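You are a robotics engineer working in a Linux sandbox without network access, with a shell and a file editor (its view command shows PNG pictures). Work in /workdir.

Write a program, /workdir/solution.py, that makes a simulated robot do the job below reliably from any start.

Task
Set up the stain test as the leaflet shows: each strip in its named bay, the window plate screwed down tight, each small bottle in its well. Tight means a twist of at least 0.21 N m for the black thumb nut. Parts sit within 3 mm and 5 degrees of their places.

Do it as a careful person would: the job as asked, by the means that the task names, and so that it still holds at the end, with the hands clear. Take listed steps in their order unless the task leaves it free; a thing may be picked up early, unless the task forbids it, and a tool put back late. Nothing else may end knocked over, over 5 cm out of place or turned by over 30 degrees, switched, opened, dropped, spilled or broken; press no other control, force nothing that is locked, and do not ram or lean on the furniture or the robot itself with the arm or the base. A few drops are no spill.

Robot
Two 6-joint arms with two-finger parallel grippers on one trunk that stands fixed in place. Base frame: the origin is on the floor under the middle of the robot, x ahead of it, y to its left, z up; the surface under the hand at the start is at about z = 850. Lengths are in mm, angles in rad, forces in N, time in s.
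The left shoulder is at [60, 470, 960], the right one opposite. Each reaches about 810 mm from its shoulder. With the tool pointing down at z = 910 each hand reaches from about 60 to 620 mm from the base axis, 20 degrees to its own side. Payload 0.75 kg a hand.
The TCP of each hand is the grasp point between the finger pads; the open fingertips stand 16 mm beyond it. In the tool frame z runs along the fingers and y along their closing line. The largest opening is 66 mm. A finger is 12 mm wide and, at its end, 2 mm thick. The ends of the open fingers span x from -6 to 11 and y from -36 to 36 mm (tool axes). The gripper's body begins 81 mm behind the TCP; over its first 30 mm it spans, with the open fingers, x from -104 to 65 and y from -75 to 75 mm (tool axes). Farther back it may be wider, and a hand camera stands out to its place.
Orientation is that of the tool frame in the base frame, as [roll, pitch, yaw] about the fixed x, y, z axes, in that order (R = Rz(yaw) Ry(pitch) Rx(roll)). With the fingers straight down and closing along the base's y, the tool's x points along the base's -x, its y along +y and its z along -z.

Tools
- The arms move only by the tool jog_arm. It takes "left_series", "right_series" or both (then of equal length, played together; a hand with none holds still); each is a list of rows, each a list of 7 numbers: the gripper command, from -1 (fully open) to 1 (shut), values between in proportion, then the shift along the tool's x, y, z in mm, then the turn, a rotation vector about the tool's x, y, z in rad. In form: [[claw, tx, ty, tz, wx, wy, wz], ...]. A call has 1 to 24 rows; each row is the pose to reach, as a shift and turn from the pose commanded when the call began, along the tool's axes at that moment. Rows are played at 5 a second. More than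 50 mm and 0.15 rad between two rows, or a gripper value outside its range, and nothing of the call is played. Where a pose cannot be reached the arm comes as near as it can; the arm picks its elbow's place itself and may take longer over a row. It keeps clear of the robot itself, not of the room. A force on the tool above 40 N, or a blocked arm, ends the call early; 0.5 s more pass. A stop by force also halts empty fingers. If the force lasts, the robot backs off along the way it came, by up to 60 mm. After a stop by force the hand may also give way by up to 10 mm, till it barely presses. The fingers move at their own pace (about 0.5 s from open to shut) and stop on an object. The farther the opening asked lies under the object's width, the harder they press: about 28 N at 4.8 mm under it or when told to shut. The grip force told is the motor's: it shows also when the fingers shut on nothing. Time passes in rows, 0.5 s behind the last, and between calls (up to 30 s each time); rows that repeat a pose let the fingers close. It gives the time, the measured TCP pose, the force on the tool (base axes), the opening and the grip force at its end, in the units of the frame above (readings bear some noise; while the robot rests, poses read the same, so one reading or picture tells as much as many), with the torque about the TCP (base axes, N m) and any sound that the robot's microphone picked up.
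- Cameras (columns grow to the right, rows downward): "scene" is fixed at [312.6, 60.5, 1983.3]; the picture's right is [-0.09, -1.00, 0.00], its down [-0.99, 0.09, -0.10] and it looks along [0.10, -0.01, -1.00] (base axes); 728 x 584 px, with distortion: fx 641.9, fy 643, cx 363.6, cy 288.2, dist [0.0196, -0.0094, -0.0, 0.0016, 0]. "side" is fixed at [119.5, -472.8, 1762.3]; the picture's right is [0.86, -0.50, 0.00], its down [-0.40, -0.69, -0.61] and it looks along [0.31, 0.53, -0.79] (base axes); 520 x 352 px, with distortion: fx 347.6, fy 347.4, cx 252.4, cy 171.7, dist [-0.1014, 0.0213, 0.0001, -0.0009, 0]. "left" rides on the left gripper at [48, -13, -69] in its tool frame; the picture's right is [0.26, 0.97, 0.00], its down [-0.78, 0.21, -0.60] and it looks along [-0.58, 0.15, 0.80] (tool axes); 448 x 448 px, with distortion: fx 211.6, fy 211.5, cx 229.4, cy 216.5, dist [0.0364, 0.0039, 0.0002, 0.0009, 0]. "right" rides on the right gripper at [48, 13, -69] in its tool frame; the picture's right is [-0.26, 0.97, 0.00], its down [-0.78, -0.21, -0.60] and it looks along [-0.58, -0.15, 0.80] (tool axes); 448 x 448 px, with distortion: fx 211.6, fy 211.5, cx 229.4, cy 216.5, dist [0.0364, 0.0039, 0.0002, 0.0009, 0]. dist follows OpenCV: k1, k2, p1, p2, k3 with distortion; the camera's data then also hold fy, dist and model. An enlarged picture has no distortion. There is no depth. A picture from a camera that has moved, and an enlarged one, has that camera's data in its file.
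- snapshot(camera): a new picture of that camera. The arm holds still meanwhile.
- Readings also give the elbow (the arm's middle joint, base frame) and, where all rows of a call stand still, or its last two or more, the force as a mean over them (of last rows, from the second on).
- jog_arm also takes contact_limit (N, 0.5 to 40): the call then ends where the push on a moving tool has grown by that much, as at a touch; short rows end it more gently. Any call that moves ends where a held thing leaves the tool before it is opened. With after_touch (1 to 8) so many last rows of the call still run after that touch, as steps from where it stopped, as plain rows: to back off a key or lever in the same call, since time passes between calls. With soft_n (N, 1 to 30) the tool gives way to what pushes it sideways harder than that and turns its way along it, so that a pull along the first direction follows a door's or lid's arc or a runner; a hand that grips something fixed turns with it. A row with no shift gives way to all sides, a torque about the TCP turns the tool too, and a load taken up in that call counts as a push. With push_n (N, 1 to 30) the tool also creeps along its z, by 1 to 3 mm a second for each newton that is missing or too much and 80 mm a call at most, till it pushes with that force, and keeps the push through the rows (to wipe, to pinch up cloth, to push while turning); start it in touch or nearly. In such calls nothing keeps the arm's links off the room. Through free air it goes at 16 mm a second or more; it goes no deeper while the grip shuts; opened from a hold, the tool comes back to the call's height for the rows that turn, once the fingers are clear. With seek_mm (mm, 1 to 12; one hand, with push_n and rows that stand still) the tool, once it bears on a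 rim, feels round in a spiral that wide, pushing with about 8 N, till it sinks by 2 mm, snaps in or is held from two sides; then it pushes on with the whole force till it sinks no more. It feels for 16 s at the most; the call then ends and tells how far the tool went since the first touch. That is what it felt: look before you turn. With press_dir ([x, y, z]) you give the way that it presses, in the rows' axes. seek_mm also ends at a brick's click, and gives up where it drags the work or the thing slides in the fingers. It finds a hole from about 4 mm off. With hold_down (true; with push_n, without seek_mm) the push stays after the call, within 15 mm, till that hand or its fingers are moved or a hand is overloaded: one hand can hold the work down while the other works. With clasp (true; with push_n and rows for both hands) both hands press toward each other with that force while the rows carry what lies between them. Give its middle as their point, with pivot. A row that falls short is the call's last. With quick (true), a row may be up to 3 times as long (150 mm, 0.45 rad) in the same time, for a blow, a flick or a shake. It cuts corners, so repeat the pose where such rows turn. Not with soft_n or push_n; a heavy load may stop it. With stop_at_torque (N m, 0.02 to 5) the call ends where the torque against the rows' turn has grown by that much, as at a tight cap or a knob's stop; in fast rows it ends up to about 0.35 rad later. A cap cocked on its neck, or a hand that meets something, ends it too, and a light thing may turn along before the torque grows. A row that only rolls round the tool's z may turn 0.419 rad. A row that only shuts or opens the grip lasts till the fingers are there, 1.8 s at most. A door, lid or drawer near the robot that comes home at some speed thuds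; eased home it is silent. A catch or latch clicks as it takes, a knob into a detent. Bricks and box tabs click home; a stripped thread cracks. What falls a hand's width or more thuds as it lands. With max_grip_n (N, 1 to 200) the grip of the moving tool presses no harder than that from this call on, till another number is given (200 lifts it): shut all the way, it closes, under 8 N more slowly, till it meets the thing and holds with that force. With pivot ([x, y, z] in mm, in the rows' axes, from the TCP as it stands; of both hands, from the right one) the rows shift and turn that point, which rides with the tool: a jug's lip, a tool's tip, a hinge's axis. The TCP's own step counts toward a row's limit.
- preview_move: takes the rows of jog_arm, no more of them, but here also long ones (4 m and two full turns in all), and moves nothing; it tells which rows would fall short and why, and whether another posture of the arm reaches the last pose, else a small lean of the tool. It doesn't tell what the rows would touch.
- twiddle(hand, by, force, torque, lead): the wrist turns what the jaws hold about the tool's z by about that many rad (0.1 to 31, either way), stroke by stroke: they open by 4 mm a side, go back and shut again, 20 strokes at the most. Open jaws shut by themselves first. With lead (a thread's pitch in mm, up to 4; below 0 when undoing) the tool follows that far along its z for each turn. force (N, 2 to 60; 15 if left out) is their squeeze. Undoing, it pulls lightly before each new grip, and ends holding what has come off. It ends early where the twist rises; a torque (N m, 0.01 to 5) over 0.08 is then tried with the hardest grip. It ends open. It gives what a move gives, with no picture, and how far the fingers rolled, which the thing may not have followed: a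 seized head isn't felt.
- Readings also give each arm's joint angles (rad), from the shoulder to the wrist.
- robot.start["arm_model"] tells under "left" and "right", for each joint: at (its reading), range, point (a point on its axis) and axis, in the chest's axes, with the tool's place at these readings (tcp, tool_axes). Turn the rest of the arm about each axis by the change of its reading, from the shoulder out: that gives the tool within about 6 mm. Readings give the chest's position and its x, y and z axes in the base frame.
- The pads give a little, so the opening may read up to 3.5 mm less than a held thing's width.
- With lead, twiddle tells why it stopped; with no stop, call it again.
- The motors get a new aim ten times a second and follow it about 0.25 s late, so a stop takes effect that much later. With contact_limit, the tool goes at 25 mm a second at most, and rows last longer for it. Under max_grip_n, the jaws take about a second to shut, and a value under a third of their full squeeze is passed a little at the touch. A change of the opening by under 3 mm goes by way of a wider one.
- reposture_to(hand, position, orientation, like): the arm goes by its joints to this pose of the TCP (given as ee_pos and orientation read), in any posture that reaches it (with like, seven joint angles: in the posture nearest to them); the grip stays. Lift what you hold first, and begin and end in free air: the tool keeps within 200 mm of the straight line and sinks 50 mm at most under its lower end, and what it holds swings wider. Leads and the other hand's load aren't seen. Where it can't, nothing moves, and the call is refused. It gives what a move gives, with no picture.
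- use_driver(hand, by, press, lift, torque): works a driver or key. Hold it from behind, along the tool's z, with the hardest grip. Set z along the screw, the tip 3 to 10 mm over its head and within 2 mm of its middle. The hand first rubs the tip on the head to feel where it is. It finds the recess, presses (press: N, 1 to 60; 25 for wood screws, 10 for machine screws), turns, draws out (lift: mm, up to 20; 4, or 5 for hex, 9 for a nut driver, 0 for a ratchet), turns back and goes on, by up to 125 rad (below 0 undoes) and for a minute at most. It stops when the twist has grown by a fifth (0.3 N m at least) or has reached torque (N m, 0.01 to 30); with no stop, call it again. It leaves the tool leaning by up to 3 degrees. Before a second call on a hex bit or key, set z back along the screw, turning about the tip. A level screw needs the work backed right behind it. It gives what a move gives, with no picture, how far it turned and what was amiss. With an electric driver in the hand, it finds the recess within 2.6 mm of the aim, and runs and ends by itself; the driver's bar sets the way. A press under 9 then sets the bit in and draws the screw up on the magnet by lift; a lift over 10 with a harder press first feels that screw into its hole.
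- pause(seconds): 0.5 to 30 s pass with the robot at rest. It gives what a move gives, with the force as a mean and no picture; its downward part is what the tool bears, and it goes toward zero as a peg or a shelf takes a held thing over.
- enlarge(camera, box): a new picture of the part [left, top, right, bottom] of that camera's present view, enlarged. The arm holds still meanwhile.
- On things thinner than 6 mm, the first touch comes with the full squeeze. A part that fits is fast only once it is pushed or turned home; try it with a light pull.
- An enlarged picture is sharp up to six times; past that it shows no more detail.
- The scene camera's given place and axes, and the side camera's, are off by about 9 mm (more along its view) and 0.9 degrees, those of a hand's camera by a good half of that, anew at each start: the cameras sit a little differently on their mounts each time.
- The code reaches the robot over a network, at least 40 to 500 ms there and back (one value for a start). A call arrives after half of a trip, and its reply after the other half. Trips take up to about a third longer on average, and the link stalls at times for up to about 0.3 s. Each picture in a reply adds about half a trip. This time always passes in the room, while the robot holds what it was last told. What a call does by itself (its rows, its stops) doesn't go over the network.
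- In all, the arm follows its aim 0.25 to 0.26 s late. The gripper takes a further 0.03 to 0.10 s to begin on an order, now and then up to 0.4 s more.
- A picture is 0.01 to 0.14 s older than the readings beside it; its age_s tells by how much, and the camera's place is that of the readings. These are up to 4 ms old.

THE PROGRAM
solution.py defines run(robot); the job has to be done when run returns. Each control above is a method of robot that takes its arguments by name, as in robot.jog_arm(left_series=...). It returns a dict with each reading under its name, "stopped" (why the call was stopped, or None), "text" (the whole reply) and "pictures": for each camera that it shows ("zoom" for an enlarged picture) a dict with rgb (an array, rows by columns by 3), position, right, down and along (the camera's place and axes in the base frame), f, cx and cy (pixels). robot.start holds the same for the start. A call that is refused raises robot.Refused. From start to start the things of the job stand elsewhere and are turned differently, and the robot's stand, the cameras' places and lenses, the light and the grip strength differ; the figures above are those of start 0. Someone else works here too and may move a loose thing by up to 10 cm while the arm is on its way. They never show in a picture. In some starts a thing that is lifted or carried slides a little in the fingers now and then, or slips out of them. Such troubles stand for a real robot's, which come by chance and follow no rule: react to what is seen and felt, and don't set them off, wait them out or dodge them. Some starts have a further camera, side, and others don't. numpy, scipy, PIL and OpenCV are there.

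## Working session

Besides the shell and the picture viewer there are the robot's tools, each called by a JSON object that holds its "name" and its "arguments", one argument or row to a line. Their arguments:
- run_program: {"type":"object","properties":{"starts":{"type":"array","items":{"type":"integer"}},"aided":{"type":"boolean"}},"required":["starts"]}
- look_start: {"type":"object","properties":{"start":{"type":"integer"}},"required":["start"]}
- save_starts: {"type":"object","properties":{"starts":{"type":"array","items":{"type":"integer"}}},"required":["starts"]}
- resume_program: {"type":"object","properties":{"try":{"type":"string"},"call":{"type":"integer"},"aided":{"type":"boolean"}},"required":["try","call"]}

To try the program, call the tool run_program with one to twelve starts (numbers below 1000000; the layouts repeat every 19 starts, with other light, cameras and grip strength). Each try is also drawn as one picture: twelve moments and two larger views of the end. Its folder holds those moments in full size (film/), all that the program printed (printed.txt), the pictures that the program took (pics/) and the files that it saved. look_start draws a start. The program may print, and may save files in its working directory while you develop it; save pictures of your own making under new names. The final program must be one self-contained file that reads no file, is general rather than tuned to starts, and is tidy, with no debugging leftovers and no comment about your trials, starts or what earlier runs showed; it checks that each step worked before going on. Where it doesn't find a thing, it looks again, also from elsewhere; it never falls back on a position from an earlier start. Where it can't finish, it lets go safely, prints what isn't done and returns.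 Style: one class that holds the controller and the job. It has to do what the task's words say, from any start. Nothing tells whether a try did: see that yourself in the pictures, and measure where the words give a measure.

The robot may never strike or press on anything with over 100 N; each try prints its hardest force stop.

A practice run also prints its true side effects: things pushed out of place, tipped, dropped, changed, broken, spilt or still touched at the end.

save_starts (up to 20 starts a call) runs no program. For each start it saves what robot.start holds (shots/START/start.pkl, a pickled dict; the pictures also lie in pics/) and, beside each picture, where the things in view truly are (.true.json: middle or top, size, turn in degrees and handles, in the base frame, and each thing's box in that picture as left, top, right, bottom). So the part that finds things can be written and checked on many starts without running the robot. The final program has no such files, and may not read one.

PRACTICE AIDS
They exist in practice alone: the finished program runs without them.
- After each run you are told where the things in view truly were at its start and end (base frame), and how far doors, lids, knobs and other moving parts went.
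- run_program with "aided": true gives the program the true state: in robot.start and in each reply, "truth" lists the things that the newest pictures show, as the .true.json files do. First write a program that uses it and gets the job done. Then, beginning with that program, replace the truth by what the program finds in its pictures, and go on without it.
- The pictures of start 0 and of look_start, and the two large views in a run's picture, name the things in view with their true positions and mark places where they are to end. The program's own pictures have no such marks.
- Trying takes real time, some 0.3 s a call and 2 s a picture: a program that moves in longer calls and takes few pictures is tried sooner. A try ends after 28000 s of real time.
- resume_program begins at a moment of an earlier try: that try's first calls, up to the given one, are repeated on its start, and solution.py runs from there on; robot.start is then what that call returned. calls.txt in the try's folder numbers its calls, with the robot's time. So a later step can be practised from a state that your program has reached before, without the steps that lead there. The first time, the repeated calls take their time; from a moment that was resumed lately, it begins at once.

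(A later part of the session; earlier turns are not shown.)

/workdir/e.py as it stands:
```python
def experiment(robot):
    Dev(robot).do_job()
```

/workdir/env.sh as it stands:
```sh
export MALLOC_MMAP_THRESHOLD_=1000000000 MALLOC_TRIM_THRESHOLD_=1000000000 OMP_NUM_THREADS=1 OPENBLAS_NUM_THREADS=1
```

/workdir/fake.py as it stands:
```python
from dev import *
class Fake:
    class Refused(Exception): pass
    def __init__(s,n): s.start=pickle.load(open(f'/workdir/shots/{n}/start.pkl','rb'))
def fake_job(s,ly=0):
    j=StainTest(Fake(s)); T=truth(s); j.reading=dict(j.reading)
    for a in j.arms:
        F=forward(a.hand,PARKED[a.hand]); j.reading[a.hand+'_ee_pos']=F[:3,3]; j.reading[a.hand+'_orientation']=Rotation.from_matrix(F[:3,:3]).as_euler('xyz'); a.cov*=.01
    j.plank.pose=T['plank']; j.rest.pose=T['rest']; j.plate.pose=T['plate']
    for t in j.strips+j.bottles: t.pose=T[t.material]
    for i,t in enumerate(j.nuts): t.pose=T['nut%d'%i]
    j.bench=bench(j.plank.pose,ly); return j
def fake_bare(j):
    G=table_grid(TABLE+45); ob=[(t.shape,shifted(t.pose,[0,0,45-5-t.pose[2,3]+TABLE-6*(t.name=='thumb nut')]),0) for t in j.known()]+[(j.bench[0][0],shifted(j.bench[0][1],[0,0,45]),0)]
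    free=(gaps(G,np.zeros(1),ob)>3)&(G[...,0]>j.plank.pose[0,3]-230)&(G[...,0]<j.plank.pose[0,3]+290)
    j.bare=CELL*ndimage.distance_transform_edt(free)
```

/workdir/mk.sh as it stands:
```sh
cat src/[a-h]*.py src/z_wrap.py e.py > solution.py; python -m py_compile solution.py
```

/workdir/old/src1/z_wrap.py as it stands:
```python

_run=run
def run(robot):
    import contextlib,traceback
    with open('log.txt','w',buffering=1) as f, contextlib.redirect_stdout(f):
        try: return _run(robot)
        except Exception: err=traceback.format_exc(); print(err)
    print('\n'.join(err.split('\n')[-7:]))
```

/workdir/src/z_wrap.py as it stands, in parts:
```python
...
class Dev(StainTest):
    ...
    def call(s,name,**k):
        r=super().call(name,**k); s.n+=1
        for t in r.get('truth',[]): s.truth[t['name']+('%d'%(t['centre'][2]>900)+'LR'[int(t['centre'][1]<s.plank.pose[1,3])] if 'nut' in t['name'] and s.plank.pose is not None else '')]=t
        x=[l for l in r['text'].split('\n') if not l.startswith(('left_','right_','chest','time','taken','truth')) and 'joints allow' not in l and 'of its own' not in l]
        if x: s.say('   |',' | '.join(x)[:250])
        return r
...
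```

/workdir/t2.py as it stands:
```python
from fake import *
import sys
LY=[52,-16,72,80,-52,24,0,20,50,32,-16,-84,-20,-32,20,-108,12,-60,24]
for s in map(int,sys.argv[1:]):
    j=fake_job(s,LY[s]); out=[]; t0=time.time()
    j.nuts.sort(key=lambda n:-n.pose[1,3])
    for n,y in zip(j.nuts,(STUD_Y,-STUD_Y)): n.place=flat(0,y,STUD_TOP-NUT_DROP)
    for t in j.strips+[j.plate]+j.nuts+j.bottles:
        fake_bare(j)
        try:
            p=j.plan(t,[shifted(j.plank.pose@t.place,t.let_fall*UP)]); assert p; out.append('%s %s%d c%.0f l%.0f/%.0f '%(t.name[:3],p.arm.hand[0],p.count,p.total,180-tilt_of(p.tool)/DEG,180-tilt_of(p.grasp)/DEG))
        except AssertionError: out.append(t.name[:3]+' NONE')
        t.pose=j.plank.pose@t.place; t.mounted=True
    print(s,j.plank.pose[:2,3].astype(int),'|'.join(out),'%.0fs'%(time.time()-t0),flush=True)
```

```bash
cd /workdir && . ./env.sh && cat > lint.py <<'EOF'
import ast,builtins,sys,re,glob,symtable
src=''.join(open(f).read() for f in sorted(glob.glob('/workdir/src/[a-h]*.py')))
tree=ast.parse(src); top=symtable.symtable(src,'s','exec')
G={s.get_name() for s in top.get_symbols() if s.is_assigned() or s.is_imported() or s.is_namespace()}
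used=set()
def walk(t):
    for s in t.get_symbols():
        if s.is_referenced() and (s.is_global() or t is top):
            used.add(s.get_name())
            if s.get_name() not in G and not hasattr(builtins,s.get_name()): print('UNDEF',s.get_name(),'in',t.get_name())
        if t.get_type()=='function' and s.is_local() and not s.is_referenced() and s.get_name() not in('_','self') and not any(s.get_name() in [x.get_name() for x in c.get_symbols()] for c in t.get_children()): print('unused local',s.get_name(),'in',t.get_name())
    for c in t.get_children(): walk(c)
walk(top); print('unused globals',sorted(G-used-{'run'}))
cls=[n for n in tree.body if isinstance(n,ast.ClassDef) and n.name=='StainTest'][0]
M={n.name for n in cls.body if isinstance(n,ast.FunctionDef)}
A={n.attr for n in ast.walk(cls) if isinstance(n,ast.Attribute) and isinstance(n.value,ast.Name) and n.value.id=='self' and isinstance(n.ctx,ast.Store)}
U={n.attr for n in ast.walk(cls) if isinstance(n,ast.Attribute) and isinstance(n.value,ast.Name) and n.value.id=='self' and isinstance(n.ctx,ast.Load)}
print('undefined attrs',U-M-A,'unused',(M|A)-U-{'__init__','do_job'})
L=src.split('\n'); print(len(L),'lines; long:',[(i+1,len(l)) for i,l in enumerate(L) if len(l)>120][:40])
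EOF
python lint.py; timeout 500 python t2.py 1 9 15
```

```text
unused local half in prism_edges
unused local step in wedge
unused local .0 in genexpr
unused local .0 in genexpr
unused local D in lambda
unused local .0 in genexpr
unused local .0 in genexpr
unused local z in upper_part
unused local points in both_fingers
unused local opening in both_fingers
unused local low in make_thing
unused local .0 in genexpr
unused local view in footprints
unused local marks in footprints
unused local .0 in genexpr
unused local .0 in genexpr
unused local but in known
unused local .0 in genexpr
unused local margin in obstacles
unused local .0 in genexpr
unused local .0 in genexpr
unused local away in look_at
unused local .0 in genexpr
unused local yaws in spots
unused local cells in lambda
unused local pose in plan
unused local .0 in genexpr
unused local .0 in genexpr
unused local taken in bring_nut
unused local .0 in genexpr
unused local .0 in genexpr
unused local .0 in genexpr
unused globals ['camera_mount', 'on_level']
undefined attrs set() unused set()
1660 lines; long: [(344, 121), (358, 123), (583, 121), (621, 123), (766, 122), (809, 126), (977, 123), (1039, 126), (1048, 122), (1067, 122), (1152, 122), (1196, 143), (1230, 124), (1247, 123), (1275, 124), (1303, 129), (1354, 123), (1435, 123), (1564, 122), (1572, 121), (1602, 130), (1608, 127)]
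1 [510 -60] pla l1 c8 l40/40 |pin l2 c12 l0/0 |com l2 c10 l5/5 |win r1 c7 l30/30 |thu r2 c11 l0/0 |thu r1 c1 l10/10 |ket r2 c12 l15/15 |mus r1 c2 l10/10  12s
9 [ 560 -110] pla l2 c21 l30/30 |pin l2 c14 l25/25 |com l2 c13 l25/25 |win r1 c9 l35/35 |thu r1 c11 l45/45 |thu NONE|ket r2 c16 l20/20 |mus r1 c2 l15/15  5s
15 [460  90] pla l1 c3 l10/10 |pin l1 c1 l10/10 |com l1 c5 l30/30 |win l1 c3 l10/10 |thu r2 c8 l0/0 |thu r1 c3 l20/20 |ket r2 c11 l15/15 |mus r1 c3 l15/15  19s
```

```bash
cd /workdir && sh mk.sh
```

```text
(no output)
```

{"name": "run_program", "arguments": {
  "starts": [0,1,2,3,4,5,6,7,8,10,11,15],
  "aided": true
}}

```text
start 0: the program ran to its end; ended at 387 s after 270 calls; force stops 2, the hardest at 40 N; side effects: stain plate is still touched; picture: runs/023_start0/film.png
truly, at the start (base frame, mm): plastic test strip middle [580.0, 422.0, 862.0], turned -124.0 degrees; pine test strip middle [407.0, 451.0, 862.0], turned -84.0 degrees; composite test strip middle [389.0, 341.0, 862.0], turned 129.0 degrees; window plate middle [342.0, 65.0, 868.0], turned -83.0 degrees; small ketchup bottle middle [468.0, -279.0, 920.0], turned -46.0 degrees; small mustard bottle middle [354.0, -303.0, 920.0], turned -33.0 degrees; black thumb nut middle [388.0, -165.0, 859.0], turned 173.0 degrees; black thumb nut middle [632.0, -309.0, 859.0], turned -60.0 degrees; plate rest middle [342.0, 65.0, 857.0], turned -83.0 degrees; stain test plank middle [510.0, 40.0, 894.0], turned -90.0 degrees
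truly, at the end (base frame, mm): plastic test strip middle [511.0, 116.0, 903.0], turned -90.0 degrees; pine test strip middle [511.0, 42.0, 903.0], turned 90.0 degrees; composite test strip middle [513.0, -33.0, 903.0], turned -90.0 degrees; window plate middle [53.0, 262.0, 1105.0], turned -95.0 degrees; small ketchup bottle middle [468.0, -279.0, 920.0], turned -46.0 degrees; small mustard bottle middle [354.0, -303.0, 920.0], turned -33.0 degrees; black thumb nut middle [388.0, -165.0, 859.0], turned 173.0 degrees; black thumb nut middle [632.0, -309.0, 859.0], turned -60.0 degrees; plate rest middle [341.0, 66.0, 857.0], turned -83.0 degrees

start 1: the program ran to its end; ended at 1350 s after 676 calls; force stops 2, the hardest at 48 N; side effects: none; picture: runs/023_start1/film.png
truly, at the start (base frame, mm): plastic test strip middle [591.0, 269.0, 862.0], turned 103.0 degrees; pine test strip middle [382.0, 322.0, 862.0], turned 23.0 degrees; composite test strip middle [356.0, 190.0, 862.0], turned 138.0 degrees; window plate middle [366.0, -35.0, 868.0], turned -84.0 degrees; small ketchup bottle middle [437.0, -326.0, 920.0], turned 19.0 degrees; small mustard bottle middle [559.0, -532.0, 920.0], turned 138.0 degrees; black thumb nut middle [371.0, -226.0, 859.0], turned -166.0 degrees; black thumb nut middle [452.0, -429.0, 859.0], turned 100.0 degrees; plate rest middle [366.0, -35.0, 857.0], turned -84.0 degrees; stain test plank middle [510.0, -60.0, 894.0], turned -90.0 degrees
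truly, at the end (base frame, mm): plastic test strip middle [511.0, 17.0, 903.0], turned 90.0 degrees; pine test strip middle [510.0, -58.0, 903.0], turned -91.0 degrees; composite test strip middle [510.0, -133.0, 903.0], turned 89.0 degrees; window plate middle [510.0, -59.0, 920.0], turned -90.0 degrees; small ketchup bottle middle [533.0, 126.0, 961.0], turned 93.0 degrees; small mustard bottle middle [528.0, -244.0, 961.0], turned 166.0 degrees; black thumb nut middle [509.0, -183.0, 933.0], turned 124.0 degrees; black thumb nut middle [512.0, 67.0, 933.0], turned 85.0 degrees

start 2: the program ran to its end; ended at 1366 s after 732 calls; force stops 1, the hardest at 40 N; side effects: none; picture: runs/023_start2/film.png
truly, at the start (base frame, mm): plastic test strip middle [627.0, 327.0, 862.0], turned -40.0 degrees; pine test strip middle [503.0, 278.0, 862.0], turned -13.0 degrees; composite test strip middle [354.0, 318.0, 862.0], turned 20.0 degrees; window plate middle [372.0, -89.0, 868.0], turned -92.0 degrees; small ketchup bottle middle [627.0, -380.0, 920.0], turned -147.0 degrees; small mustard bottle middle [542.0, -344.0, 920.0], turned -22.0 degrees; black thumb nut middle [432.0, -482.0, 859.0], turned -115.0 degrees; black thumb nut middle [525.0, -424.0, 859.0], turned 159.0 degrees; plate rest middle [372.0, -89.0, 857.0], turned -92.0 degrees; stain test plank middle [510.0, -60.0, 894.0], turned -90.0 degrees
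truly, at the end (base frame, mm): plastic test strip middle [509.0, 14.0, 903.0], turned -90.0 degrees; pine test strip middle [509.0, -60.0, 903.0], turned -90.0 degrees; composite test strip middle [509.0, -135.0, 903.0], turned -90.0 degrees; window plate middle [509.0, -61.0, 920.0], turned -90.0 degrees; small ketchup bottle middle [529.0, 125.0, 961.0], turned -74.0 degrees; small mustard bottle middle [529.0, -246.0, 961.0], turned -7.0 degrees; black thumb nut middle [509.0, 65.0, 933.0], turned -148.0 degrees; black thumb nut middle [509.0, -185.0, 933.0], turned 161.0 degrees; plate rest middle [363.0, -102.0, 857.0], turned -90.0 degrees

start 3: the program ran to its end; ended at 1239 s after 694 calls; force stops 0; side effects: none; picture: runs/023_start3/film.png
truly, at the start (base frame, mm): plastic test strip middle [514.0, 343.0, 862.0], turned -136.0 degrees; pine test strip middle [375.0, 372.0, 862.0], turned -85.0 degrees; composite test strip middle [332.0, 256.0, 862.0], turned 8.0 degrees; window plate middle [355.0, 25.0, 868.0], turned -95.0 degrees; small ketchup bottle middle [398.0, -330.0, 920.0], turned -179.0 degrees; small mustard bottle middle [402.0, -419.0, 920.0], turned 85.0 degrees; black thumb nut middle [323.0, -316.0, 859.0], turned -103.0 degrees; black thumb nut middle [535.0, -265.0, 859.0], turned -50.0 degrees; plate rest middle [355.0, 25.0, 857.0], turned -95.0 degrees; stain test plank middle [510.0, 40.0, 894.0], turned -90.0 degrees
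truly, at the end (base frame, mm): plastic test strip middle [508.0, 115.0, 903.0], turned -90.0 degrees; pine test strip middle [507.0, 40.0, 903.0], turned 90.0 degrees; composite test strip middle [507.0, -34.0, 903.0], turned -90.0 degrees; window plate middle [507.0, 41.0, 920.0], turned -90.0 degrees; small ketchup bottle middle [528.0, 225.0, 961.0], turned -120.0 degrees; small mustard bottle middle [527.0, -144.0, 961.0], turned 100.0 degrees; black thumb nut middle [507.0, 165.0, 933.0], turned 102.0 degrees; black thumb nut middle [507.0, -85.0, 933.0], turned -127.0 degrees

start 4: the program ran to its end; ended at 1094 s after 588 calls; force stops 0; side effects: none; picture: runs/023_start4/film.png
truly, at the start (base frame, mm): plastic test strip middle [595.0, 280.0, 862.0], turned 165.0 degrees; pine test strip middle [486.0, 255.0, 862.0], turned -116.0 degrees; composite test strip middle [319.0, 263.0, 862.0], turned -138.0 degrees; window plate middle [311.0, 5.0, 868.0], turned -82.0 degrees; small ketchup bottle middle [398.0, -323.0, 920.0], turned -173.0 degrees; small mustard bottle middle [535.0, -491.0, 920.0], turned -139.0 degrees; black thumb nut middle [319.0, -309.0, 859.0], turned -124.0 degrees; black thumb nut middle [293.0, -459.0, 859.0], turned 134.0 degrees; plate rest middle [311.0, 5.0, 857.0], turned -82.0 degrees; stain test plank middle [460.0, -60.0, 894.0], turned -90.0 degrees; stain test leaflet middle [665.0, -111.0, 983.0], turned -94.0 degrees
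truly, at the end (base frame, mm): plastic test strip middle [457.0, 15.0, 903.0], turned 91.0 degrees; pine test strip middle [457.0, -59.0, 903.0], turned 90.0 degrees; composite test strip middle [458.0, -134.0, 903.0], turned 90.0 degrees; window plate middle [457.0, -60.0, 920.0], turned -89.0 degrees; small ketchup bottle middle [476.0, 125.0, 961.0], turned -113.0 degrees; small mustard bottle middle [479.0, -245.0, 961.0], turned -108.0 degrees; black thumb nut middle [459.0, -185.0, 933.0], turned 97.0 degrees; black thumb nut middle [457.0, 65.0, 933.0], turned -108.0 degrees; plate rest middle [311.0, 5.0, 857.0], turned -82.0 degrees

start 5: the program ran to its end; ended at 1437 s after 697 calls; force stops 1, the hardest at 51 N; side effects: none; picture: runs/023_start5/film.png
truly, at the start (base frame, mm): plastic test strip middle [515.0, 270.0, 862.0], turned 121.0 degrees; pine test strip middle [388.0, 274.0, 862.0], turned 14.0 degrees; composite test strip middle [665.0, 281.0, 862.0], turned -50.0 degrees; window plate middle [294.0, -126.0, 868.0], turned -84.0 degrees; small ketchup bottle middle [352.0, -428.0, 920.0], turned 116.0 degrees; small mustard bottle middle [505.0, -372.0, 920.0], turned -67.0 degrees; black thumb nut middle [627.0, -490.0, 859.0], turned -94.0 degrees; black thumb nut middle [282.0, -382.0, 859.0], turned -9.0 degrees; plate rest middle [294.0, -126.0, 857.0], turned -84.0 degrees; stain test plank middle [460.0, -60.0, 894.0], turned -90.0 degrees; stain test leaflet middle [657.0, -39.0, 983.0], turned -93.0 degrees
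truly, at the end (base frame, mm): plastic test strip middle [458.0, 17.0, 903.0], turned 90.0 degrees; pine test strip middle [459.0, -58.0, 903.0], turned -90.0 degrees; composite test strip middle [459.0, -133.0, 903.0], turned 90.0 degrees; window plate middle [458.0, -58.0, 920.0], turned -89.0 degrees; small ketchup bottle middle [478.0, 126.0, 961.0], turned 177.0 degrees; small mustard bottle middle [479.0, -243.0, 961.0], turned -51.0 degrees; black thumb nut middle [458.0, 67.0, 933.0], turned -154.0 degrees; black thumb nut middle [459.0, -183.0, 933.0], turned -169.0 degrees; plate rest middle [294.0, -125.0, 857.0], turned -84.0 degrees

start 6: the program ran to its end; ended at 407 s after 259 calls; force stops 1, the hardest at 44 N; side effects: none; picture: runs/023_start6/film.png
truly, at the start (base frame, mm): plastic test strip middle [591.0, 345.0, 862.0], turned -48.0 degrees; pine test strip middle [397.0, 354.0, 862.0], turned -55.0 degrees; composite test strip middle [335.0, 209.0, 862.0], turned 11.0 degrees; window plate middle [300.0, -127.0, 868.0], turned -85.0 degrees; small ketchup bottle middle [458.0, -433.0, 920.0], turned 2.0 degrees; small mustard bottle middle [338.0, -553.0, 920.0], turned 128.0 degrees; black thumb nut middle [316.0, -478.0, 859.0], turned 33.0 degrees; black thumb nut middle [547.0, -385.0, 859.0], turned -53.0 degrees; plate rest middle [300.0, -127.0, 857.0], turned -85.0 degrees; stain test plank middle [460.0, -60.0, 894.0], turned -90.0 degrees; stain test leaflet middle [668.0, -105.0, 983.0], turned -93.0 degrees
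truly, at the end (base frame, mm): plastic test strip middle [462.0, 17.0, 903.0], turned -90.0 degrees; pine test strip middle [462.0, -57.0, 903.0], turned 90.0 degrees; composite test strip middle [463.0, -132.0, 903.0], turned 90.0 degrees; window plate middle [461.0, -59.0, 928.0], turned -90.0 degrees; small ketchup bottle middle [458.0, -433.0, 920.0], turned 2.0 degrees; small mustard bottle middle [338.0, -553.0, 920.0], turned 128.0 degrees; black thumb nut middle [316.0, -478.0, 859.0], turned 33.0 degrees; black thumb nut middle [547.0, -385.0, 859.0], turned -53.0 degrees; plate rest middle [301.0, -127.0, 857.0], turned -86.0 degrees

start 7: the program ran to its end; ended at 1236 s after 701 calls; force stops 0; side effects: none; picture: runs/023_start7/film.png
truly, at the start (base frame, mm): plastic test strip middle [430.0, 440.0, 862.0], turned -40.0 degrees; pine test strip middle [365.0, 304.0, 862.0], turned -12.0 degrees; composite test strip middle [636.0, 418.0, 862.0], turned -34.0 degrees; window plate middle [354.0, 19.0, 868.0], turned -84.0 degrees; small ketchup bottle middle [571.0, -250.0, 920.0], turned -161.0 degrees; small mustard bottle middle [504.0, -402.0, 920.0], turned 26.0 degrees; black thumb nut middle [396.0, -165.0, 859.0], turned -139.0 degrees; black thumb nut middle [435.0, -309.0, 859.0], turned 5.0 degrees; plate rest middle [354.0, 19.0, 857.0], turned -84.0 degrees; stain test plank middle [510.0, 40.0, 894.0], turned -90.0 degrees; stain test leaflet middle [709.0, 57.0, 983.0], turned -94.0 degrees
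truly, at the end (base frame, mm): plastic test strip middle [511.0, 115.0, 903.0], turned -90.0 degrees; pine test strip middle [512.0, 40.0, 903.0], turned 90.0 degrees; composite test strip middle [512.0, -35.0, 903.0], turned 90.0 degrees; window plate middle [512.0, 40.0, 920.0], turned -90.0 degrees; small ketchup bottle middle [530.0, 225.0, 961.0], turned -96.0 degrees; small mustard bottle middle [533.0, -145.0, 961.0], turned 42.0 degrees; black thumb nut middle [512.0, -85.0, 933.0], turned -159.0 degrees; black thumb nut middle [510.0, 165.0, 933.0], turned 45.0 degrees

start 8: the program ran to its end; ended at 327 s after 194 calls; force stops 0; side effects: none; picture: runs/023_start8/film.png
truly, at the start (base frame, mm): plastic test strip middle [498.0, 303.0, 862.0], turned -157.0 degrees; pine test strip middle [338.0, 350.0, 862.0], turned -12.0 degrees; composite test strip middle [289.0, 212.0, 862.0], turned 83.0 degrees; window plate middle [304.0, 20.0, 868.0], turned -92.0 degrees; small ketchup bottle middle [478.0, -285.0, 920.0], turned -122.0 degrees; small mustard bottle middle [379.0, -322.0, 920.0], turned 166.0 degrees; black thumb nut middle [331.0, -184.0, 859.0], turned 139.0 degrees; black thumb nut middle [390.0, -415.0, 859.0], turned 140.0 degrees; plate rest middle [304.0, 20.0, 857.0], turned -92.0 degrees; stain test plank middle [460.0, -10.0, 894.0], turned -90.0 degrees; stain test leaflet middle [670.0, 16.0, 983.0], turned -90.0 degrees
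truly, at the end (base frame, mm): plastic test strip middle [461.0, 66.0, 903.0], turned -90.0 degrees; pine test strip middle [459.0, -10.0, 903.0], turned -90.0 degrees; composite test strip middle [299.0, -1.0, 884.0], turned -10.0 degrees; window plate middle [304.0, 20.0, 868.0], turned -92.0 degrees; small ketchup bottle middle [478.0, -285.0, 920.0], turned -122.0 degrees; small mustard bottle middle [379.0, -322.0, 920.0], turned 166.0 degrees; black thumb nut middle [331.0, -184.0, 859.0], turned 139.0 degrees; black thumb nut middle [390.0, -415.0, 859.0], turned 140.0 degrees; plate rest middle [304.0, 20.0, 857.0], turned -92.0 degrees

start 10: the program ran to its end; ended at 444 s after 315 calls; force stops 0; side effects: none; picture: runs/023_start10/film.png
truly, at the start (base frame, mm): plastic test strip middle [581.0, 346.0, 862.0], turned -162.0 degrees; pine test strip middle [419.0, 389.0, 862.0], turned 95.0 degrees; composite test strip middle [422.0, 293.0, 862.0], turned -91.0 degrees; window plate middle [367.0, 40.0, 868.0], turned -101.0 degrees; small ketchup bottle middle [611.0, -375.0, 920.0], turned 40.0 degrees; small mustard bottle middle [470.0, -477.0, 920.0], turned 78.0 degrees; black thumb nut middle [361.0, -365.0, 859.0], turned -60.0 degrees; black thumb nut middle [360.0, -260.0, 859.0], turned 52.0 degrees; plate rest middle [367.0, 40.0, 857.0], turned -101.0 degrees; stain test plank middle [510.0, -60.0, 894.0], turned -90.0 degrees; stain test leaflet middle [709.0, -70.0, 983.0], turned -89.0 degrees
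truly, at the end (base frame, mm): plastic test strip middle [511.0, 16.0, 903.0], turned 90.0 degrees; pine test strip middle [512.0, -59.0, 903.0], turned -90.0 degrees; composite test strip middle [512.0, -133.0, 903.0], turned 90.0 degrees; window plate middle [512.0, -60.0, 928.0], turned -90.0 degrees; small ketchup bottle middle [611.0, -375.0, 920.0], turned 40.0 degrees; small mustard bottle middle [470.0, -477.0, 920.0], turned 78.0 degrees; black thumb nut middle [361.0, -365.0, 859.0], turned -60.0 degrees; black thumb nut middle [360.0, -260.0, 859.0], turned 52.0 degrees

start 11: the program ran to its end; ended at 1061 s after 549 calls; force stops 1, the hardest at 40 N; side effects: none; picture: runs/023_start11/film.png
truly, at the start (base frame, mm): plastic test strip middle [558.0, 286.0, 862.0], turned -155.0 degrees; pine test strip middle [418.0, 406.0, 862.0], turned -139.0 degrees; composite test strip middle [300.0, 174.0, 862.0], turned -2.0 degrees; window plate middle [306.0, -136.0, 868.0], turned -95.0 degrees; small ketchup bottle middle [508.0, -369.0, 920.0], turned 86.0 degrees; small mustard bottle middle [367.0, -363.0, 920.0], turned -30.0 degrees; black thumb nut middle [286.0, -371.0, 859.0], turned -72.0 degrees; black thumb nut middle [510.0, -275.0, 859.0], turned 132.0 degrees; plate rest middle [306.0, -136.0, 857.0], turned -95.0 degrees; stain test plank middle [460.0, -10.0, 894.0], turned -90.0 degrees; stain test leaflet middle [669.0, -93.0, 983.0], turned -92.0 degrees
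truly, at the end (base frame, mm): plastic test strip middle [462.0, 67.0, 903.0], turned -90.0 degrees; pine test strip middle [462.0, -9.0, 903.0], turned 90.0 degrees; composite test strip middle [463.0, -83.0, 903.0], turned -90.0 degrees; window plate middle [462.0, -9.0, 920.0], turned -89.0 degrees; small ketchup bottle middle [481.0, 176.0, 961.0], turned 161.0 degrees; small mustard bottle middle [485.0, -192.0, 961.0], turned -14.0 degrees; black thumb nut middle [461.0, 117.0, 933.0], turned 98.0 degrees; black thumb nut middle [463.0, -133.0, 933.0], turned 152.0 degrees; plate rest middle [305.0, -136.0, 857.0], turned -95.0 degrees

start 15: the program ran to its end; ended at 1291 s after 671 calls; force stops 1, the hardest at 43 N; side effects: none; picture: runs/023_start15/film.png
truly, at the start (base frame, mm): plastic test strip middle [600.0, 331.0, 862.0], turned -26.0 degrees; pine test strip middle [334.0, 506.0, 862.0], turned 15.0 degrees; composite test strip middle [436.0, 424.0, 862.0], turned -17.0 degrees; window plate middle [313.0, 195.0, 868.0], turned -84.0 degrees; small ketchup bottle middle [538.0, -317.0, 920.0], turned 78.0 degrees; small mustard bottle middle [310.0, -148.0, 920.0], turned 139.0 degrees; black thumb nut middle [350.0, -228.0, 859.0], turned -93.0 degrees; black thumb nut middle [441.0, -250.0, 859.0], turned -126.0 degrees; plate rest middle [313.0, 195.0, 857.0], turned -84.0 degrees; stain test plank middle [460.0, 90.0, 894.0], turned -90.0 degrees; stain test leaflet middle [657.0, -21.0, 983.0], turned -90.0 degrees
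truly, at the end (base frame, mm): plastic test strip middle [459.0, 165.0, 903.0], turned -91.0 degrees; pine test strip middle [457.0, 89.0, 903.0], turned 89.0 degrees; composite test strip middle [457.0, 14.0, 903.0], turned -91.0 degrees; window plate middle [457.0, 90.0, 920.0], turned -91.0 degrees; small ketchup bottle middle [319.0, 3.0, 920.0], turned 119.0 degrees; small mustard bottle middle [310.0, -148.0, 920.0], turned 139.0 degrees; black thumb nut middle [459.0, 214.0, 933.0], turned 33.0 degrees; black thumb nut middle [456.0, -35.0, 933.0], turned -127.0 degrees; plate rest middle [312.0, 195.0, 857.0], turned -84.0 degrees
```

```bash
cd /workdir; for s in 0 1 2 3 4 5 6 7 8 10 11 15; do echo "== $s"; grep -nE 'Trying|Giving|Not done|set up|Traceback|   \|' runs/023_start$s/log.txt | grep -v 'torque against' | cut -c1-170 | head -14; done
```

```text
== 0
70:#78 t138     | left hand out of reach, approached as far as the arm can: row 1 (row 1: the arm can't take that pose from this posture; short by 0.0 mm and 0.07 rad)
76:Trying again: the left arm did not get where it was sent.
113:Trying again: the plank is not where it was.
120:#173 t261     | stops so far: 1, the hardest at 40 N | stopped in row 9 (right hand): the force on the tool passed its limit at 40 N (the readings are from after the 
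121:Trying again: the right arm was stopped: stopped in row 9 (right hand): the force on the tool passed its limit at 40 N (the readings are from after the stop); the com
122:#174 t262     | stops so far: 1, the hardest at 40 N
123:#175 t263     | stops so far: 1, the hardest at 40 N
124:#176 t264     | stops so far: 1, the hardest at 40 N
125:#177 t266     | stops so far: 1, the hardest at 40 N
127:#178 t269     | stops so far: 1, the hardest at 40 N
129:#179 t270     | stops so far: 1, the hardest at 40 N
130:#180 t272     | stops so far: 1, the hardest at 40 N
134:#182 t273     | stops so far: 1, the hardest at 40 N
136:#183 t275     | stops so far: 1, the hardest at 40 N
== 1
47:#47 t98     | left hand out of reach, approached as far as the arm can: row 1 (row 1: the arm can't take that pose from this posture; short by 0.0 mm and 0.052 rad)
53:Trying again: the left arm did not get where it was sent.
60:#62 t125     | stops so far: 1, the hardest at 48 N | stopped in row 5 (left hand): the force on the tool passed its limit at 48 N (the readings are from after the sto
61:Trying again: the left arm was stopped: stopped in row 5 (left hand): the force on the tool passed its limit at 48 N (the readings are from after the stop); the comman
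62:#63 t127     | stops so far: 1, the hardest at 48 N
63:#64 t128     | stops so far: 1, the hardest at 48 N
64:#65 t129     | stops so far: 1, the hardest at 48 N
65:#66 t131     | stops so far: 1, the hardest at 48 N
66:#67 t136     | stops so far: 1, the hardest at 48 N
71:#70 t144     | stops so far: 1, the hardest at 48 N
74:#72 t146     | stops so far: 1, the hardest at 48 N
75:#73 t147     | stops so far: 1, the hardest at 48 N
77:#74 t148     | stops so far: 1, the hardest at 48 N
80:#76 t151     | stops so far: 1, the hardest at 48 N
== 2
87:#111 t203     | right hand out of reach, approached as far as the arm can: row 1 (row 1: the arm can't take that pose from this posture; short by 0.0 mm and 0.052 rad)
93:Trying again: the right arm did not get where it was sent.
135:Trying again: the right arm did not get where it was sent.
144:#201 t345     | stops so far: 1, the hardest at 40 N | stopped in row 2 (right hand): the force on the tool passed its limit at 40 N (the readings are from after the 
145:Trying again: the right arm was stopped: stopped in row 2 (right hand): the force on the tool passed its limit at 40 N (the readings are from after the stop); the com
146:#202 t346     | stops so far: 1, the hardest at 40 N
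147:#203 t348     | stops so far: 1, the hardest at 40 N
148:#204 t349     | stops so far: 1, the hardest at 40 N
149:#205 t350     | stops so far: 1, the hardest at 40 N
150:#206 t355     | stops so far: 1, the hardest at 40 N
156:#209 t361     | stops so far: 1, the hardest at 40 N
159:#211 t363     | stops so far: 1, the hardest at 40 N
160:#212 t364     | stops so far: 1, the hardest at 40 N
162:#213 t366     | stops so far: 1, the hardest at 40 N
== 3
364:#556 t1003     | stopped in row 7 (left hand): the torque grew by the amount asked; the commanded pose is now the measured one
387:#595 t1070     | stopped in row 9 (right hand): the torque grew by the amount asked; the commanded pose is now the measured one
468:The stain test is set up.
== 4
337:#459 t884     | stopped in row 6 (right hand): the torque grew by the amount asked; the commanded pose is now the measured one
357:#488 t937     | stopped in row 3 (left hand): the torque grew by the amount asked; the commanded pose is now the measured one
440:The stain test is set up.
== 5
87:#101 t203     | right hand out of reach, approached as far as the arm can: row 1 (row 1: the arm can't take that pose from this posture; short by 0.0 mm and 0.052 rad)
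95:#109 t223     | the left upper arm leant on something, up to 14 N
98:#111 t225     | the left upper arm leant on something, up to 14 N
99:#112 t227     | the left upper arm leant on something, up to 15 N
100:#113 t228     | the left upper arm leant on something, up to 15 N
102:#114 t230     | the left upper arm leant on something, up to 21 N | stops so far: 1 | stopped in row 5 (left hand): the arm was blocked (upper arm on something outsid
103:Trying again: the left arm was stopped: stopped in row 5 (left hand): the arm was blocked (upper arm on something outside); the commanded pose is now the measured one
104:#115 t232     | stops so far: 1
105:#116 t233     | the left upper arm leant on something, up to 10 N | stops so far: 1
106:#117 t234     | the left upper arm leant on something, up to 12 N | stops so far: 1
107:#118 t236     | the left upper arm leant on something, up to 12 N | stops so far: 1
108:#119 t241     | the left upper arm leant on something, up to 12 N | stops so far: 1
109:#120 t244     | stops so far: 1
114:#123 t252     | stops so far: 1
== 6
47:#44 t87     | left hand out of reach, approached as far as the arm can: row 1 (row 1: the arm can't take that pose from this posture; short by 0.0 mm and 0.052 rad)
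53:Trying again: the left arm did not get where it was sent.
60:#58 t111     | stops so far: 1, the hardest at 44 N | stopped in row 5 (left hand): the force on the tool passed its limit at 44 N (the readings are from after the sto
61:Trying again: the left arm was stopped: stopped in row 5 (left hand): the force on the tool passed its limit at 44 N (the readings are from after the stop); the comman
62:#59 t113     | stops so far: 1, the hardest at 44 N
63:#60 t114     | stops so far: 1, the hardest at 44 N
64:#61 t114     | stops so far: 1, the hardest at 44 N
65:#62 t116     | stops so far: 1, the hardest at 44 N
66:#63 t121     | stops so far: 1, the hardest at 44 N
71:#66 t129     | stops so far: 1, the hardest at 44 N
74:#68 t130     | stops so far: 1, the hardest at 44 N
75:#69 t131     | stops so far: 1, the hardest at 44 N
77:#70 t133     | stops so far: 1, the hardest at 44 N
80:#72 t134     | stops so far: 1, the hardest at 44 N
== 7
36:Trying again: the plastic strip has gone from between the fingers.
81:#92 t165     | left hand out of reach, approached as far as the arm can: row 1 (row 1: the arm can't take that pose from this posture; short by 0.0 mm and 0.052 rad)
87:Trying again: the left arm did not get where it was sent.
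92:Trying again: the left arm did not get where it was sent.
390:#492 t905     | stopped in row 3 (right hand): the torque grew by the amount asked; the commanded pose is now the measured one
407:#514 t947     | stopped in row 3 (left hand): the torque grew by the amount asked; the commanded pose is now the measured one
480:Trying again: the ketchup bottle does not go into its place.
536:The stain test is set up.
== 8
101:#129 t204     | stopped in row 5 (right hand): the held thing left the tool; the commanded pose is now the measured one
102:Trying again: the right arm was stopped: stopped in row 5 (right hand): the held thing left the tool; the commanded pose is now the measured one.
111:Trying again: the composite strip is not where it was.
118:Trying again: the composite strip is not where it was.
125:Trying again: the composite strip is not where it was.
132:Trying again: the composite strip is not where it was.
139:Trying again: the composite strip is not where it was.
146:Trying again: the composite strip is not where it was.
153:Giving up: the composite strip is not where it was.
155:Not done: the composite strip is not in its place.
156:Not done: the window plate is not in its place.
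157:Not done: a thumb nut is not on its stud.
158:Not done: a thumb nut is not on its stud.
159:Not done: the window plate is not screwed down tight.
== 10
55:Trying again: the left arm can't reach that far.
192:Trying again: no arm can carry the window plate.
196:Trying again: no arm can carry the window plate.
200:Trying again: no arm can carry the window plate.
204:Trying again: no arm can carry the window plate.
208:Trying again: no arm can carry the window plate.
212:Trying again: no arm can carry the window plate.
216:Trying again: no arm can carry the window plate.
220:Giving up: no arm can carry the window plate.
221:Not done: the window plate is not in its place.
222:Not done: a thumb nut is not on its stud.
223:Not done: a thumb nut is not on its stud.
224:Not done: the window plate is not screwed down tight.
225:Not done: the ketchup bottle is not in its place.
== 11
93:#104 t179     | stops so far: 1, the hardest at 40 N | stopped in row 1 (right hand): the force on the tool passed its limit at 40 N (the readings are from after the s
94:Trying again: the right arm was stopped: stopped in row 1 (right hand): the force on the tool passed its limit at 40 N (the readings are from after the stop); the comm
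95:#105 t180     | stops so far: 1, the hardest at 40 N
96:#106 t181     | stops so far: 1, the hardest at 40 N
97:#107 t182     | stops so far: 1, the hardest at 40 N
98:#108 t184     | stops so far: 1, the hardest at 40 N
99:#109 t188     | stops so far: 1, the hardest at 40 N
104:#112 t195     | stops so far: 1, the hardest at 40 N
107:#114 t197     | stops so far: 1, the hardest at 40 N
108:#115 t198     | stops so far: 1, the hardest at 40 N
110:#116 t199     | stops so far: 1, the hardest at 40 N
113:#118 t201     | stops so far: 1, the hardest at 40 N
115:#119 t202     | stops so far: 1, the hardest at 40 N
116:#120 t204     | stops so far: 1, the hardest at 40 N
== 15
60:#62 t121     | stopped in row 5 (left hand): the held thing left the tool; the commanded pose is now the measured one
61:Trying again: the left arm was stopped: stopped in row 5 (left hand): the held thing left the tool; the commanded pose is now the measured one.
194:Trying again: the thumb nut has gone from between the fingers.
401:#545 t1025     | stopped in row 13 (left hand): the torque grew by the amount asked; the commanded pose is now the measured one
421:#569 t1071     | stopped in row 9 (right hand): the torque grew by the amount asked; the commanded pose is now the measured one
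453:#606 t1165     | stops so far: 1, the hardest at 43 N | stopped in row 5 (right hand): the force on the tool passed its limit at 43 N (the readings are from after the
454:Trying again: the right arm was stopped: stopped in row 5 (right hand): the force on the tool passed its limit at 43 N (the readings are from after the stop); the com
455:#607 t1167     | stops so far: 1, the hardest at 43 N
456:#608 t1168     | stops so far: 1, the hardest at 43 N
457:#609 t1169     | stops so far: 1, the hardest at 43 N
459:#610 t1170     | stops so far: 1, the hardest at 43 N
460:#611 t1172     | stops so far: 1, the hardest at 43 N
461:#612 t1177     | stops so far: 1, the hardest at 43 N
462:#613 t1182     | stops so far: 1, the hardest at 43 N
```

```bash
cd /workdir && sed -i "s/'taken','truth'))/'taken','truth','stops so far'))/" src/z_wrap.py && cat > sh.sh <<'EOF'
# sh.sh RUN START from to : log lines without the noise
sed -n "$3,$4p" runs/$1_start$2/log.txt | sed -E 's/stops so far: [0-9]+(, the hardest at [0-9]+ N)?( \| )?//; s/ +/ /g; s/\[ /[/g; s/the commanded pose is now the measured one//; s/\(the readings are from after the stop\)//' | grep -vE '^#[0-9]+ t[0-9]+ \| *$' | cut -c1-${W:-200}
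EOF
sh sh.sh 023 1 38 66; echo; sh sh.sh 023 0 64 84
```

```text
#34 t74 PLAN plastic strip left n1 c6.5 lean 35 off 1 to [493.2 15. 890. ] 0.0s
#35 t79 swing left 3 miss [-1 3 0 7 -8 -8]
#36 t80 settle 1 [0.4 -0.8 -1.3 -0.2 -0.5 0.3] bias [-1 -29 -6 7 -4 -7]
#39 t82 see plank [-0. -0.3 0.8 -0.1 -0.1 0.2] sh0.98 n79 
#39 t82 load [-0. -0.1 -0. -0. -0.1 -0.1] sh0.84 n53 
#42 t86 settle 3 [-0.2 0.8 -1.2 0.2 0.2 -0.3] bias [1 -32 -7 2 2 3]
#46 t96 see plank [-0. 0.1 -0.1 0. 0.1 -0. ] sh0.92 n35 
#46 t96 load [-0.2 0. 0.3 -0. -0.8 0.1] sh0.91 n61 
#46 t96 MISFIT plastic 0.3 -0.3 TRUE [0, 75, 53] y90 t0
#47 t98 | left hand out of reach, approached as far as the arm can: row 1 (row 1: the arm can't take that pose from this posture; short by 0.0 mm and 0.052 rad)
#47 t98 grip 60.0 60.4 0.1
#51 t103 see plank [0.2 -0.1 -0.4 0. -0. 0.1] sh0.98 n129 
#51 t103 MISFIT plastic 0.7 0.0 TRUE [0, 75, 53] y90 t0
#51 t103 SEAT plastic strip True [-0.7 0.1 -0.3 -0. -0.3 0. ] sh0.91 n81
#53 t110 swing left 1 miss [89 31 -93 -16 62 24]
Trying again: the left arm did not get where it was sent.
#55 t112 STATE survey
#56 t112 STATE survey
#56 t112 PLAN pine strip left n2 c11.6 lean 0 off 0 to [340.8 40.5 872. ] 0.7s
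#57 t120 swing left 1 miss [-18 -27 -27 47 55 -76]
#58 t120 see pine st [-0.3 0.8 -0.1 0.1 0. 0.1] sh0.99 n88 
#61 t124 settle 3 [-13.7 4.5 8.3 3.7 2.9 0.8] bias [-8 -1 -60 6 60 -20]
#62 t125 | stopped in row 5 (left hand): the force on the tool passed its limit at 48 N ; 
Trying again: the left arm was stopped: stopped in row 5 (left hand): the force on the tool passed its limit at 48 N ; .

#71 t126 see plank [0.7 -0.1 0.7 -0. -0.6 -0.1] sh0.92 n167 
#71 t126 load [-0.2 -0. -0.2 -0. 0. -0.1] sh0.93 n68 
#73 t128 settle 2 [-0.6 -0.3 0.8 0.2 -0. -0.1] bias [-1 -30 1 7 -3 -1]
#77 t136 see plank [0. 0.2 -0.5 0. 0.2 0. ] sh0.86 n150 
#77 t136 load [-0. -0.1 1.1 -0. -0.5 0. ] sh0.92 n38 
#77 t136 MISFIT pine st 0.1 -1.1 TRUE [-1, 0, 53] y90 t0
#78 t138 | left hand out of reach, approached as far as the arm can: row 1 (row 1: the arm can't take that pose from this posture; short by 0.0 mm and 0.07 rad)
#78 t138 grip 60.0 60.1 0.1
#82 t141 see plank [-0. -0. 0.1 -0. 0.1 0. ] sh0.85 n214 
#82 t141 MISFIT pine st 0.1 -0.7 TRUE [-1, 0, 53] y90 t0
#82 t141 SEAT pine strip True [0. 0.1 -0.8 0. -0.1 -0.1] sh1.00 n63
#83 t147 swing left 1 miss [106 41 -99 -17 67 35]
Trying again: the left arm did not get where it was sent.
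#88 t153 swing left 1 miss [3 4 21 0 -11 -4]
#89 t153 STATE survey
#90 t153 STATE survey
#90 t153 PLAN composite strip left n2 c12.9 lean 0 off 0 to [353.5 47.1 872. ] 1.2s
#91 t161 swing left 1 miss [-1 -13 15 -1 -4 -7]
#92 t161 see composi [-0.3 0.7 -0.9 0.1 -0.1 0.2] sh1.00 n99 
#94 t163 settle 2 [-1.6 0.4 2.3 -0.2 -0.9 0.1] bias [3 -16 -10 -4 1 5]
#95 t165 settle 1 [-1.1 0.9 -0.1 0.1 -0.3 -0. ] bias [3 -20 -4 -3 -3 3]
```

```bash
cd /workdir && sed -n 44,50p runs/023_start1/calls.txt | cut -c1-300; ls runs/023_start1 | grep -v jpg | head -50 | tr '\n' ' '; echo; grep -h -B12 'out of reach' runs/023_start{0,2,5,6,7}/log.txt | grep -E 'PLAN|out of reach|MISFIT' | cut -c1-200; grep -l 'out of reach' runs/0*/log.txt runs/0*/printed.txt 2>/dev/null | tr '\n' ' '
```

```text
44 93.9 s jog_arm
45 95.7 s jog_arm
46 96.0 s snapshot
47 98.4 s jog_arm
48 99.5 s jog_arm
49 101.3 s jog_arm
50 102.9 s jog_arm
calls.txt film film.png log.txt pics printed.txt s007.pkl s024.pkl s055.pkl s056.pkl s068.pkl s069.pkl s092.pkl s130.pkl s153.pkl s180.pkl s232.pkl s259.pkl s274.pkl s275.pkl s298.pkl s320.pkl s586.pkl s616.pkl s646.pkl solution.py 
#66 t113  PLAN pine strip left n1 c3.7 lean -30 off 0 to [522.5  23.1 890. ] 0.1s
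#77 t136  MISFIT pine st 0.1 -1.1 TRUE [-1, 0, 53] y90 t0
#78 t138     | left hand out of reach, approached as far as the arm can: row 1 (row 1: the arm can't take that pose from this posture; short by 0.0 mm and 0.07 rad)
#99 t179  PLAN pine strip right n1 c3.1 lean 25 off 1 to [532.7 -55.  890. ] 0.1s
#110 t200  MISFIT pine st 1.5 -0.7 TRUE [0, 0, 53] y-90 t0
#111 t203     | right hand out of reach, approached as far as the arm can: row 1 (row 1: the arm can't take that pose from this posture; short by 0.0 mm and 0.052 rad)
#91 t181  PLAN pine strip right n1 c5.2 lean 20 off -1 to [451.4 -53.7 890. ] 0.1s
#100 t200  MISFIT pine st 1.7 -0.6 TRUE [0, 0, 54] y-90 t0
#101 t203     | right hand out of reach, approached as far as the arm can: row 1 (row 1: the arm can't take that pose from this posture; short by 0.0 mm and 0.052 rad)
#34 t68  PLAN plastic strip left n1 c4.0 lean 30 off 1 to [483.2  10.5 890. ] 0.1s
#43 t85  MISFIT plastic 1.8 -0.2 TRUE [0, 75, 53] y-90 t0
#44 t87     | left hand out of reach, approached as far as the arm can: row 1 (row 1: the arm can't take that pose from this posture; short by 0.0 mm and 0.052 rad)
#78 t140  PLAN pine strip left n1 c4.3 lean 30 off 0 to [508.9  30.  890. ] 0.0s
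#91 t163  MISFIT pine st 1.0 -0.1 TRUE [0, 0, 53] y90 t0
#92 t165     | left hand out of reach, approached as far as the arm can: row 1 (row 1: the arm can't take that pose from this posture; short by 0.0 mm and 0.052 rad)
runs/022_start15/log.txt runs/023_start0/log.txt runs/023_start1/log.txt runs/023_start2/log.txt runs/023_start5/log.txt runs/023_start6/log.txt runs/023_start7/log.txt 
```

```bash
cd /workdir && sh sh.sh 023 0 100 150; echo; grep -nE 'Trying|Giving' runs/023_start0/log.txt | cut -c1-140
```

```text
#125 t206 settle 3 [0.1 -0.1 4.2 0.3 -0.2 0. ] bias [0 -25 -5 4 -4 -4]
#126 t207 settle 1 [0.5 -0.5 -1.5 -0.1 0. -0.1] bias [0 -24 -4 3 -5 -3]
#134 t212 see composi [0.3 0.4 -2.2 -0. 0.1 -0.2] sh0.89 n72 
#135 t214 grip 0 49.5 27.7
#145 t221 load [-0.2 0.8 0.6 0.2 0. -0.1] sh0.89 n64 
#145 t221 PLAN composite strip right n1 c4.0 lean 30 off -0 to [523.1 -51.9 890. ] 0.0s
#146 t226 swing right 3 miss [1 9 -11 -11 1 0]
#148 t229 settle 2 [-0. -0.1 -1. -0.7 -0.3 -0.2] bias [1 -24 -12 -7 4 0]
#149 t229 see plank [1. -0.5 0.9 -0.1 -0.4 0.1] sh0.97 n57 
#149 t229 load [-0.1 -0.1 -0.1 -0. 0. -0. ] sh0.92 n50 
#151 t231 settle 2 [-0.8 0.4 1.7 0.5 0.1 0. ] bias [0 -26 -15 -2 -1 -3]
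#162 t244 see plank [0.5 0.7 -0.1 0. 0. -0. ] sh0.94 n14 FAIL
#162 t244 see plank [0.3 0.9 0. 0. 0. 0. ] sh0.94 n14 FAIL
Trying again: the plank is not where it was.
#166 t249 PLAN composite strip right n1 c3.9 lean 30 off -0 to [523.2 -51.9 890. ] 0.1s
#167 t253 swing right 4 miss [2 9 -5 0 2 4]
#169 t256 settle 2 [0.5 -0.9 -1.5 -0.3 0.2 -0.2] bias [0 -26 -16 -4 7 2]
#170 t256 see plank [1.3 1.4 0.1 -0.2 0.2 -0.2] sh0.94 n66 
#170 t256 load [-0.7 -0.1 1. -0. 0.1 0.1] sh0.91 n50 
#171 t257 settle 1 [0.6 0.9 0.3 -0.1 -0.2 0.1] bias [0 -23 -22 -5 9 0]
#173 t261 | stopped in row 9 (right hand): the force on the tool passed its limit at 40 N ; 
Trying again: the right arm was stopped: stopped in row 9 (right hand): the force on the tool passed its limit at 40 N ; .
#177 t266 PLAN composite strip right n1 c4.7 lean 30 off 0 to [523.4 -51.6 890. ] 0.1s
#178 t269 swing right 4 miss [1 5 7 -4 -7 2]
#180 t272 settle 2 [-0.3 -0. -2.2 -0.3 0. 0.1] bias [1 -27 -11 -6 2 -2]
#181 t272 see plank [0.2 0.1 -0.2 -0. 0. 0.1] sh1.00 n58 
#181 t272 load [-0.7 0.1 0.5 0.1 -2.1 0.1] sh0.88 n50 
#182 t273 settle 1 [0.3 0.7 1.6 -0.1 -0.2 -0. ] bias [2 -24 -19 -8 6 -2]
#184 t277 | stopped in row 9 (right hand): the force on the tool passed its limit at 40 N ; 
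Trying again: the right arm was stopped: stopped in row 9 (right hand): the force on the tool passed its limit at 40 N ; .
#188 t282 PLAN composite strip right n1 c5.3 lean 29 off 0 to [523.5 -51.6 890. ] 0.1s
#189 t285 swing right 4 miss [-2 15 -10 6 12 -1]
#191 t288 settle 2 [0.8 1.1 -2. -0. -0.1 0. ] bias [0 -31 -9 -6 -5 -1]
#192 t288 see plank [0.5 0.4 0.2 -0.1 0.1 -0.2] sh0.98 n63 
#192 t288 load [-0.9 -0.1 -0.6 0. -2.8 0.3] sh0.87 n53 

76:Trying again: the left arm did not get where it was sent.
113:Trying again: the plank is not where it was.
121:Trying again: the right arm was stopped: stopped in row 9 (right hand): the force on the tool passed its limit at 40 N (the readings are
138:Trying again: the right arm was stopped: stopped in row 9 (right hand): the force on the tool passed its limit at 40 N (the readings are
193:Trying again: the plank is not where it was.
205:Trying again: the plank is not where it was.
217:Trying again: the plank is not where it was.
230:Trying again: the plank is not where it was.
243:Trying again: the plank is not where it was.
255:Trying again: the plank is not where it was.
267:Trying again: the plank is not where it was.
279:Giving up: the plank is not where it was.
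```

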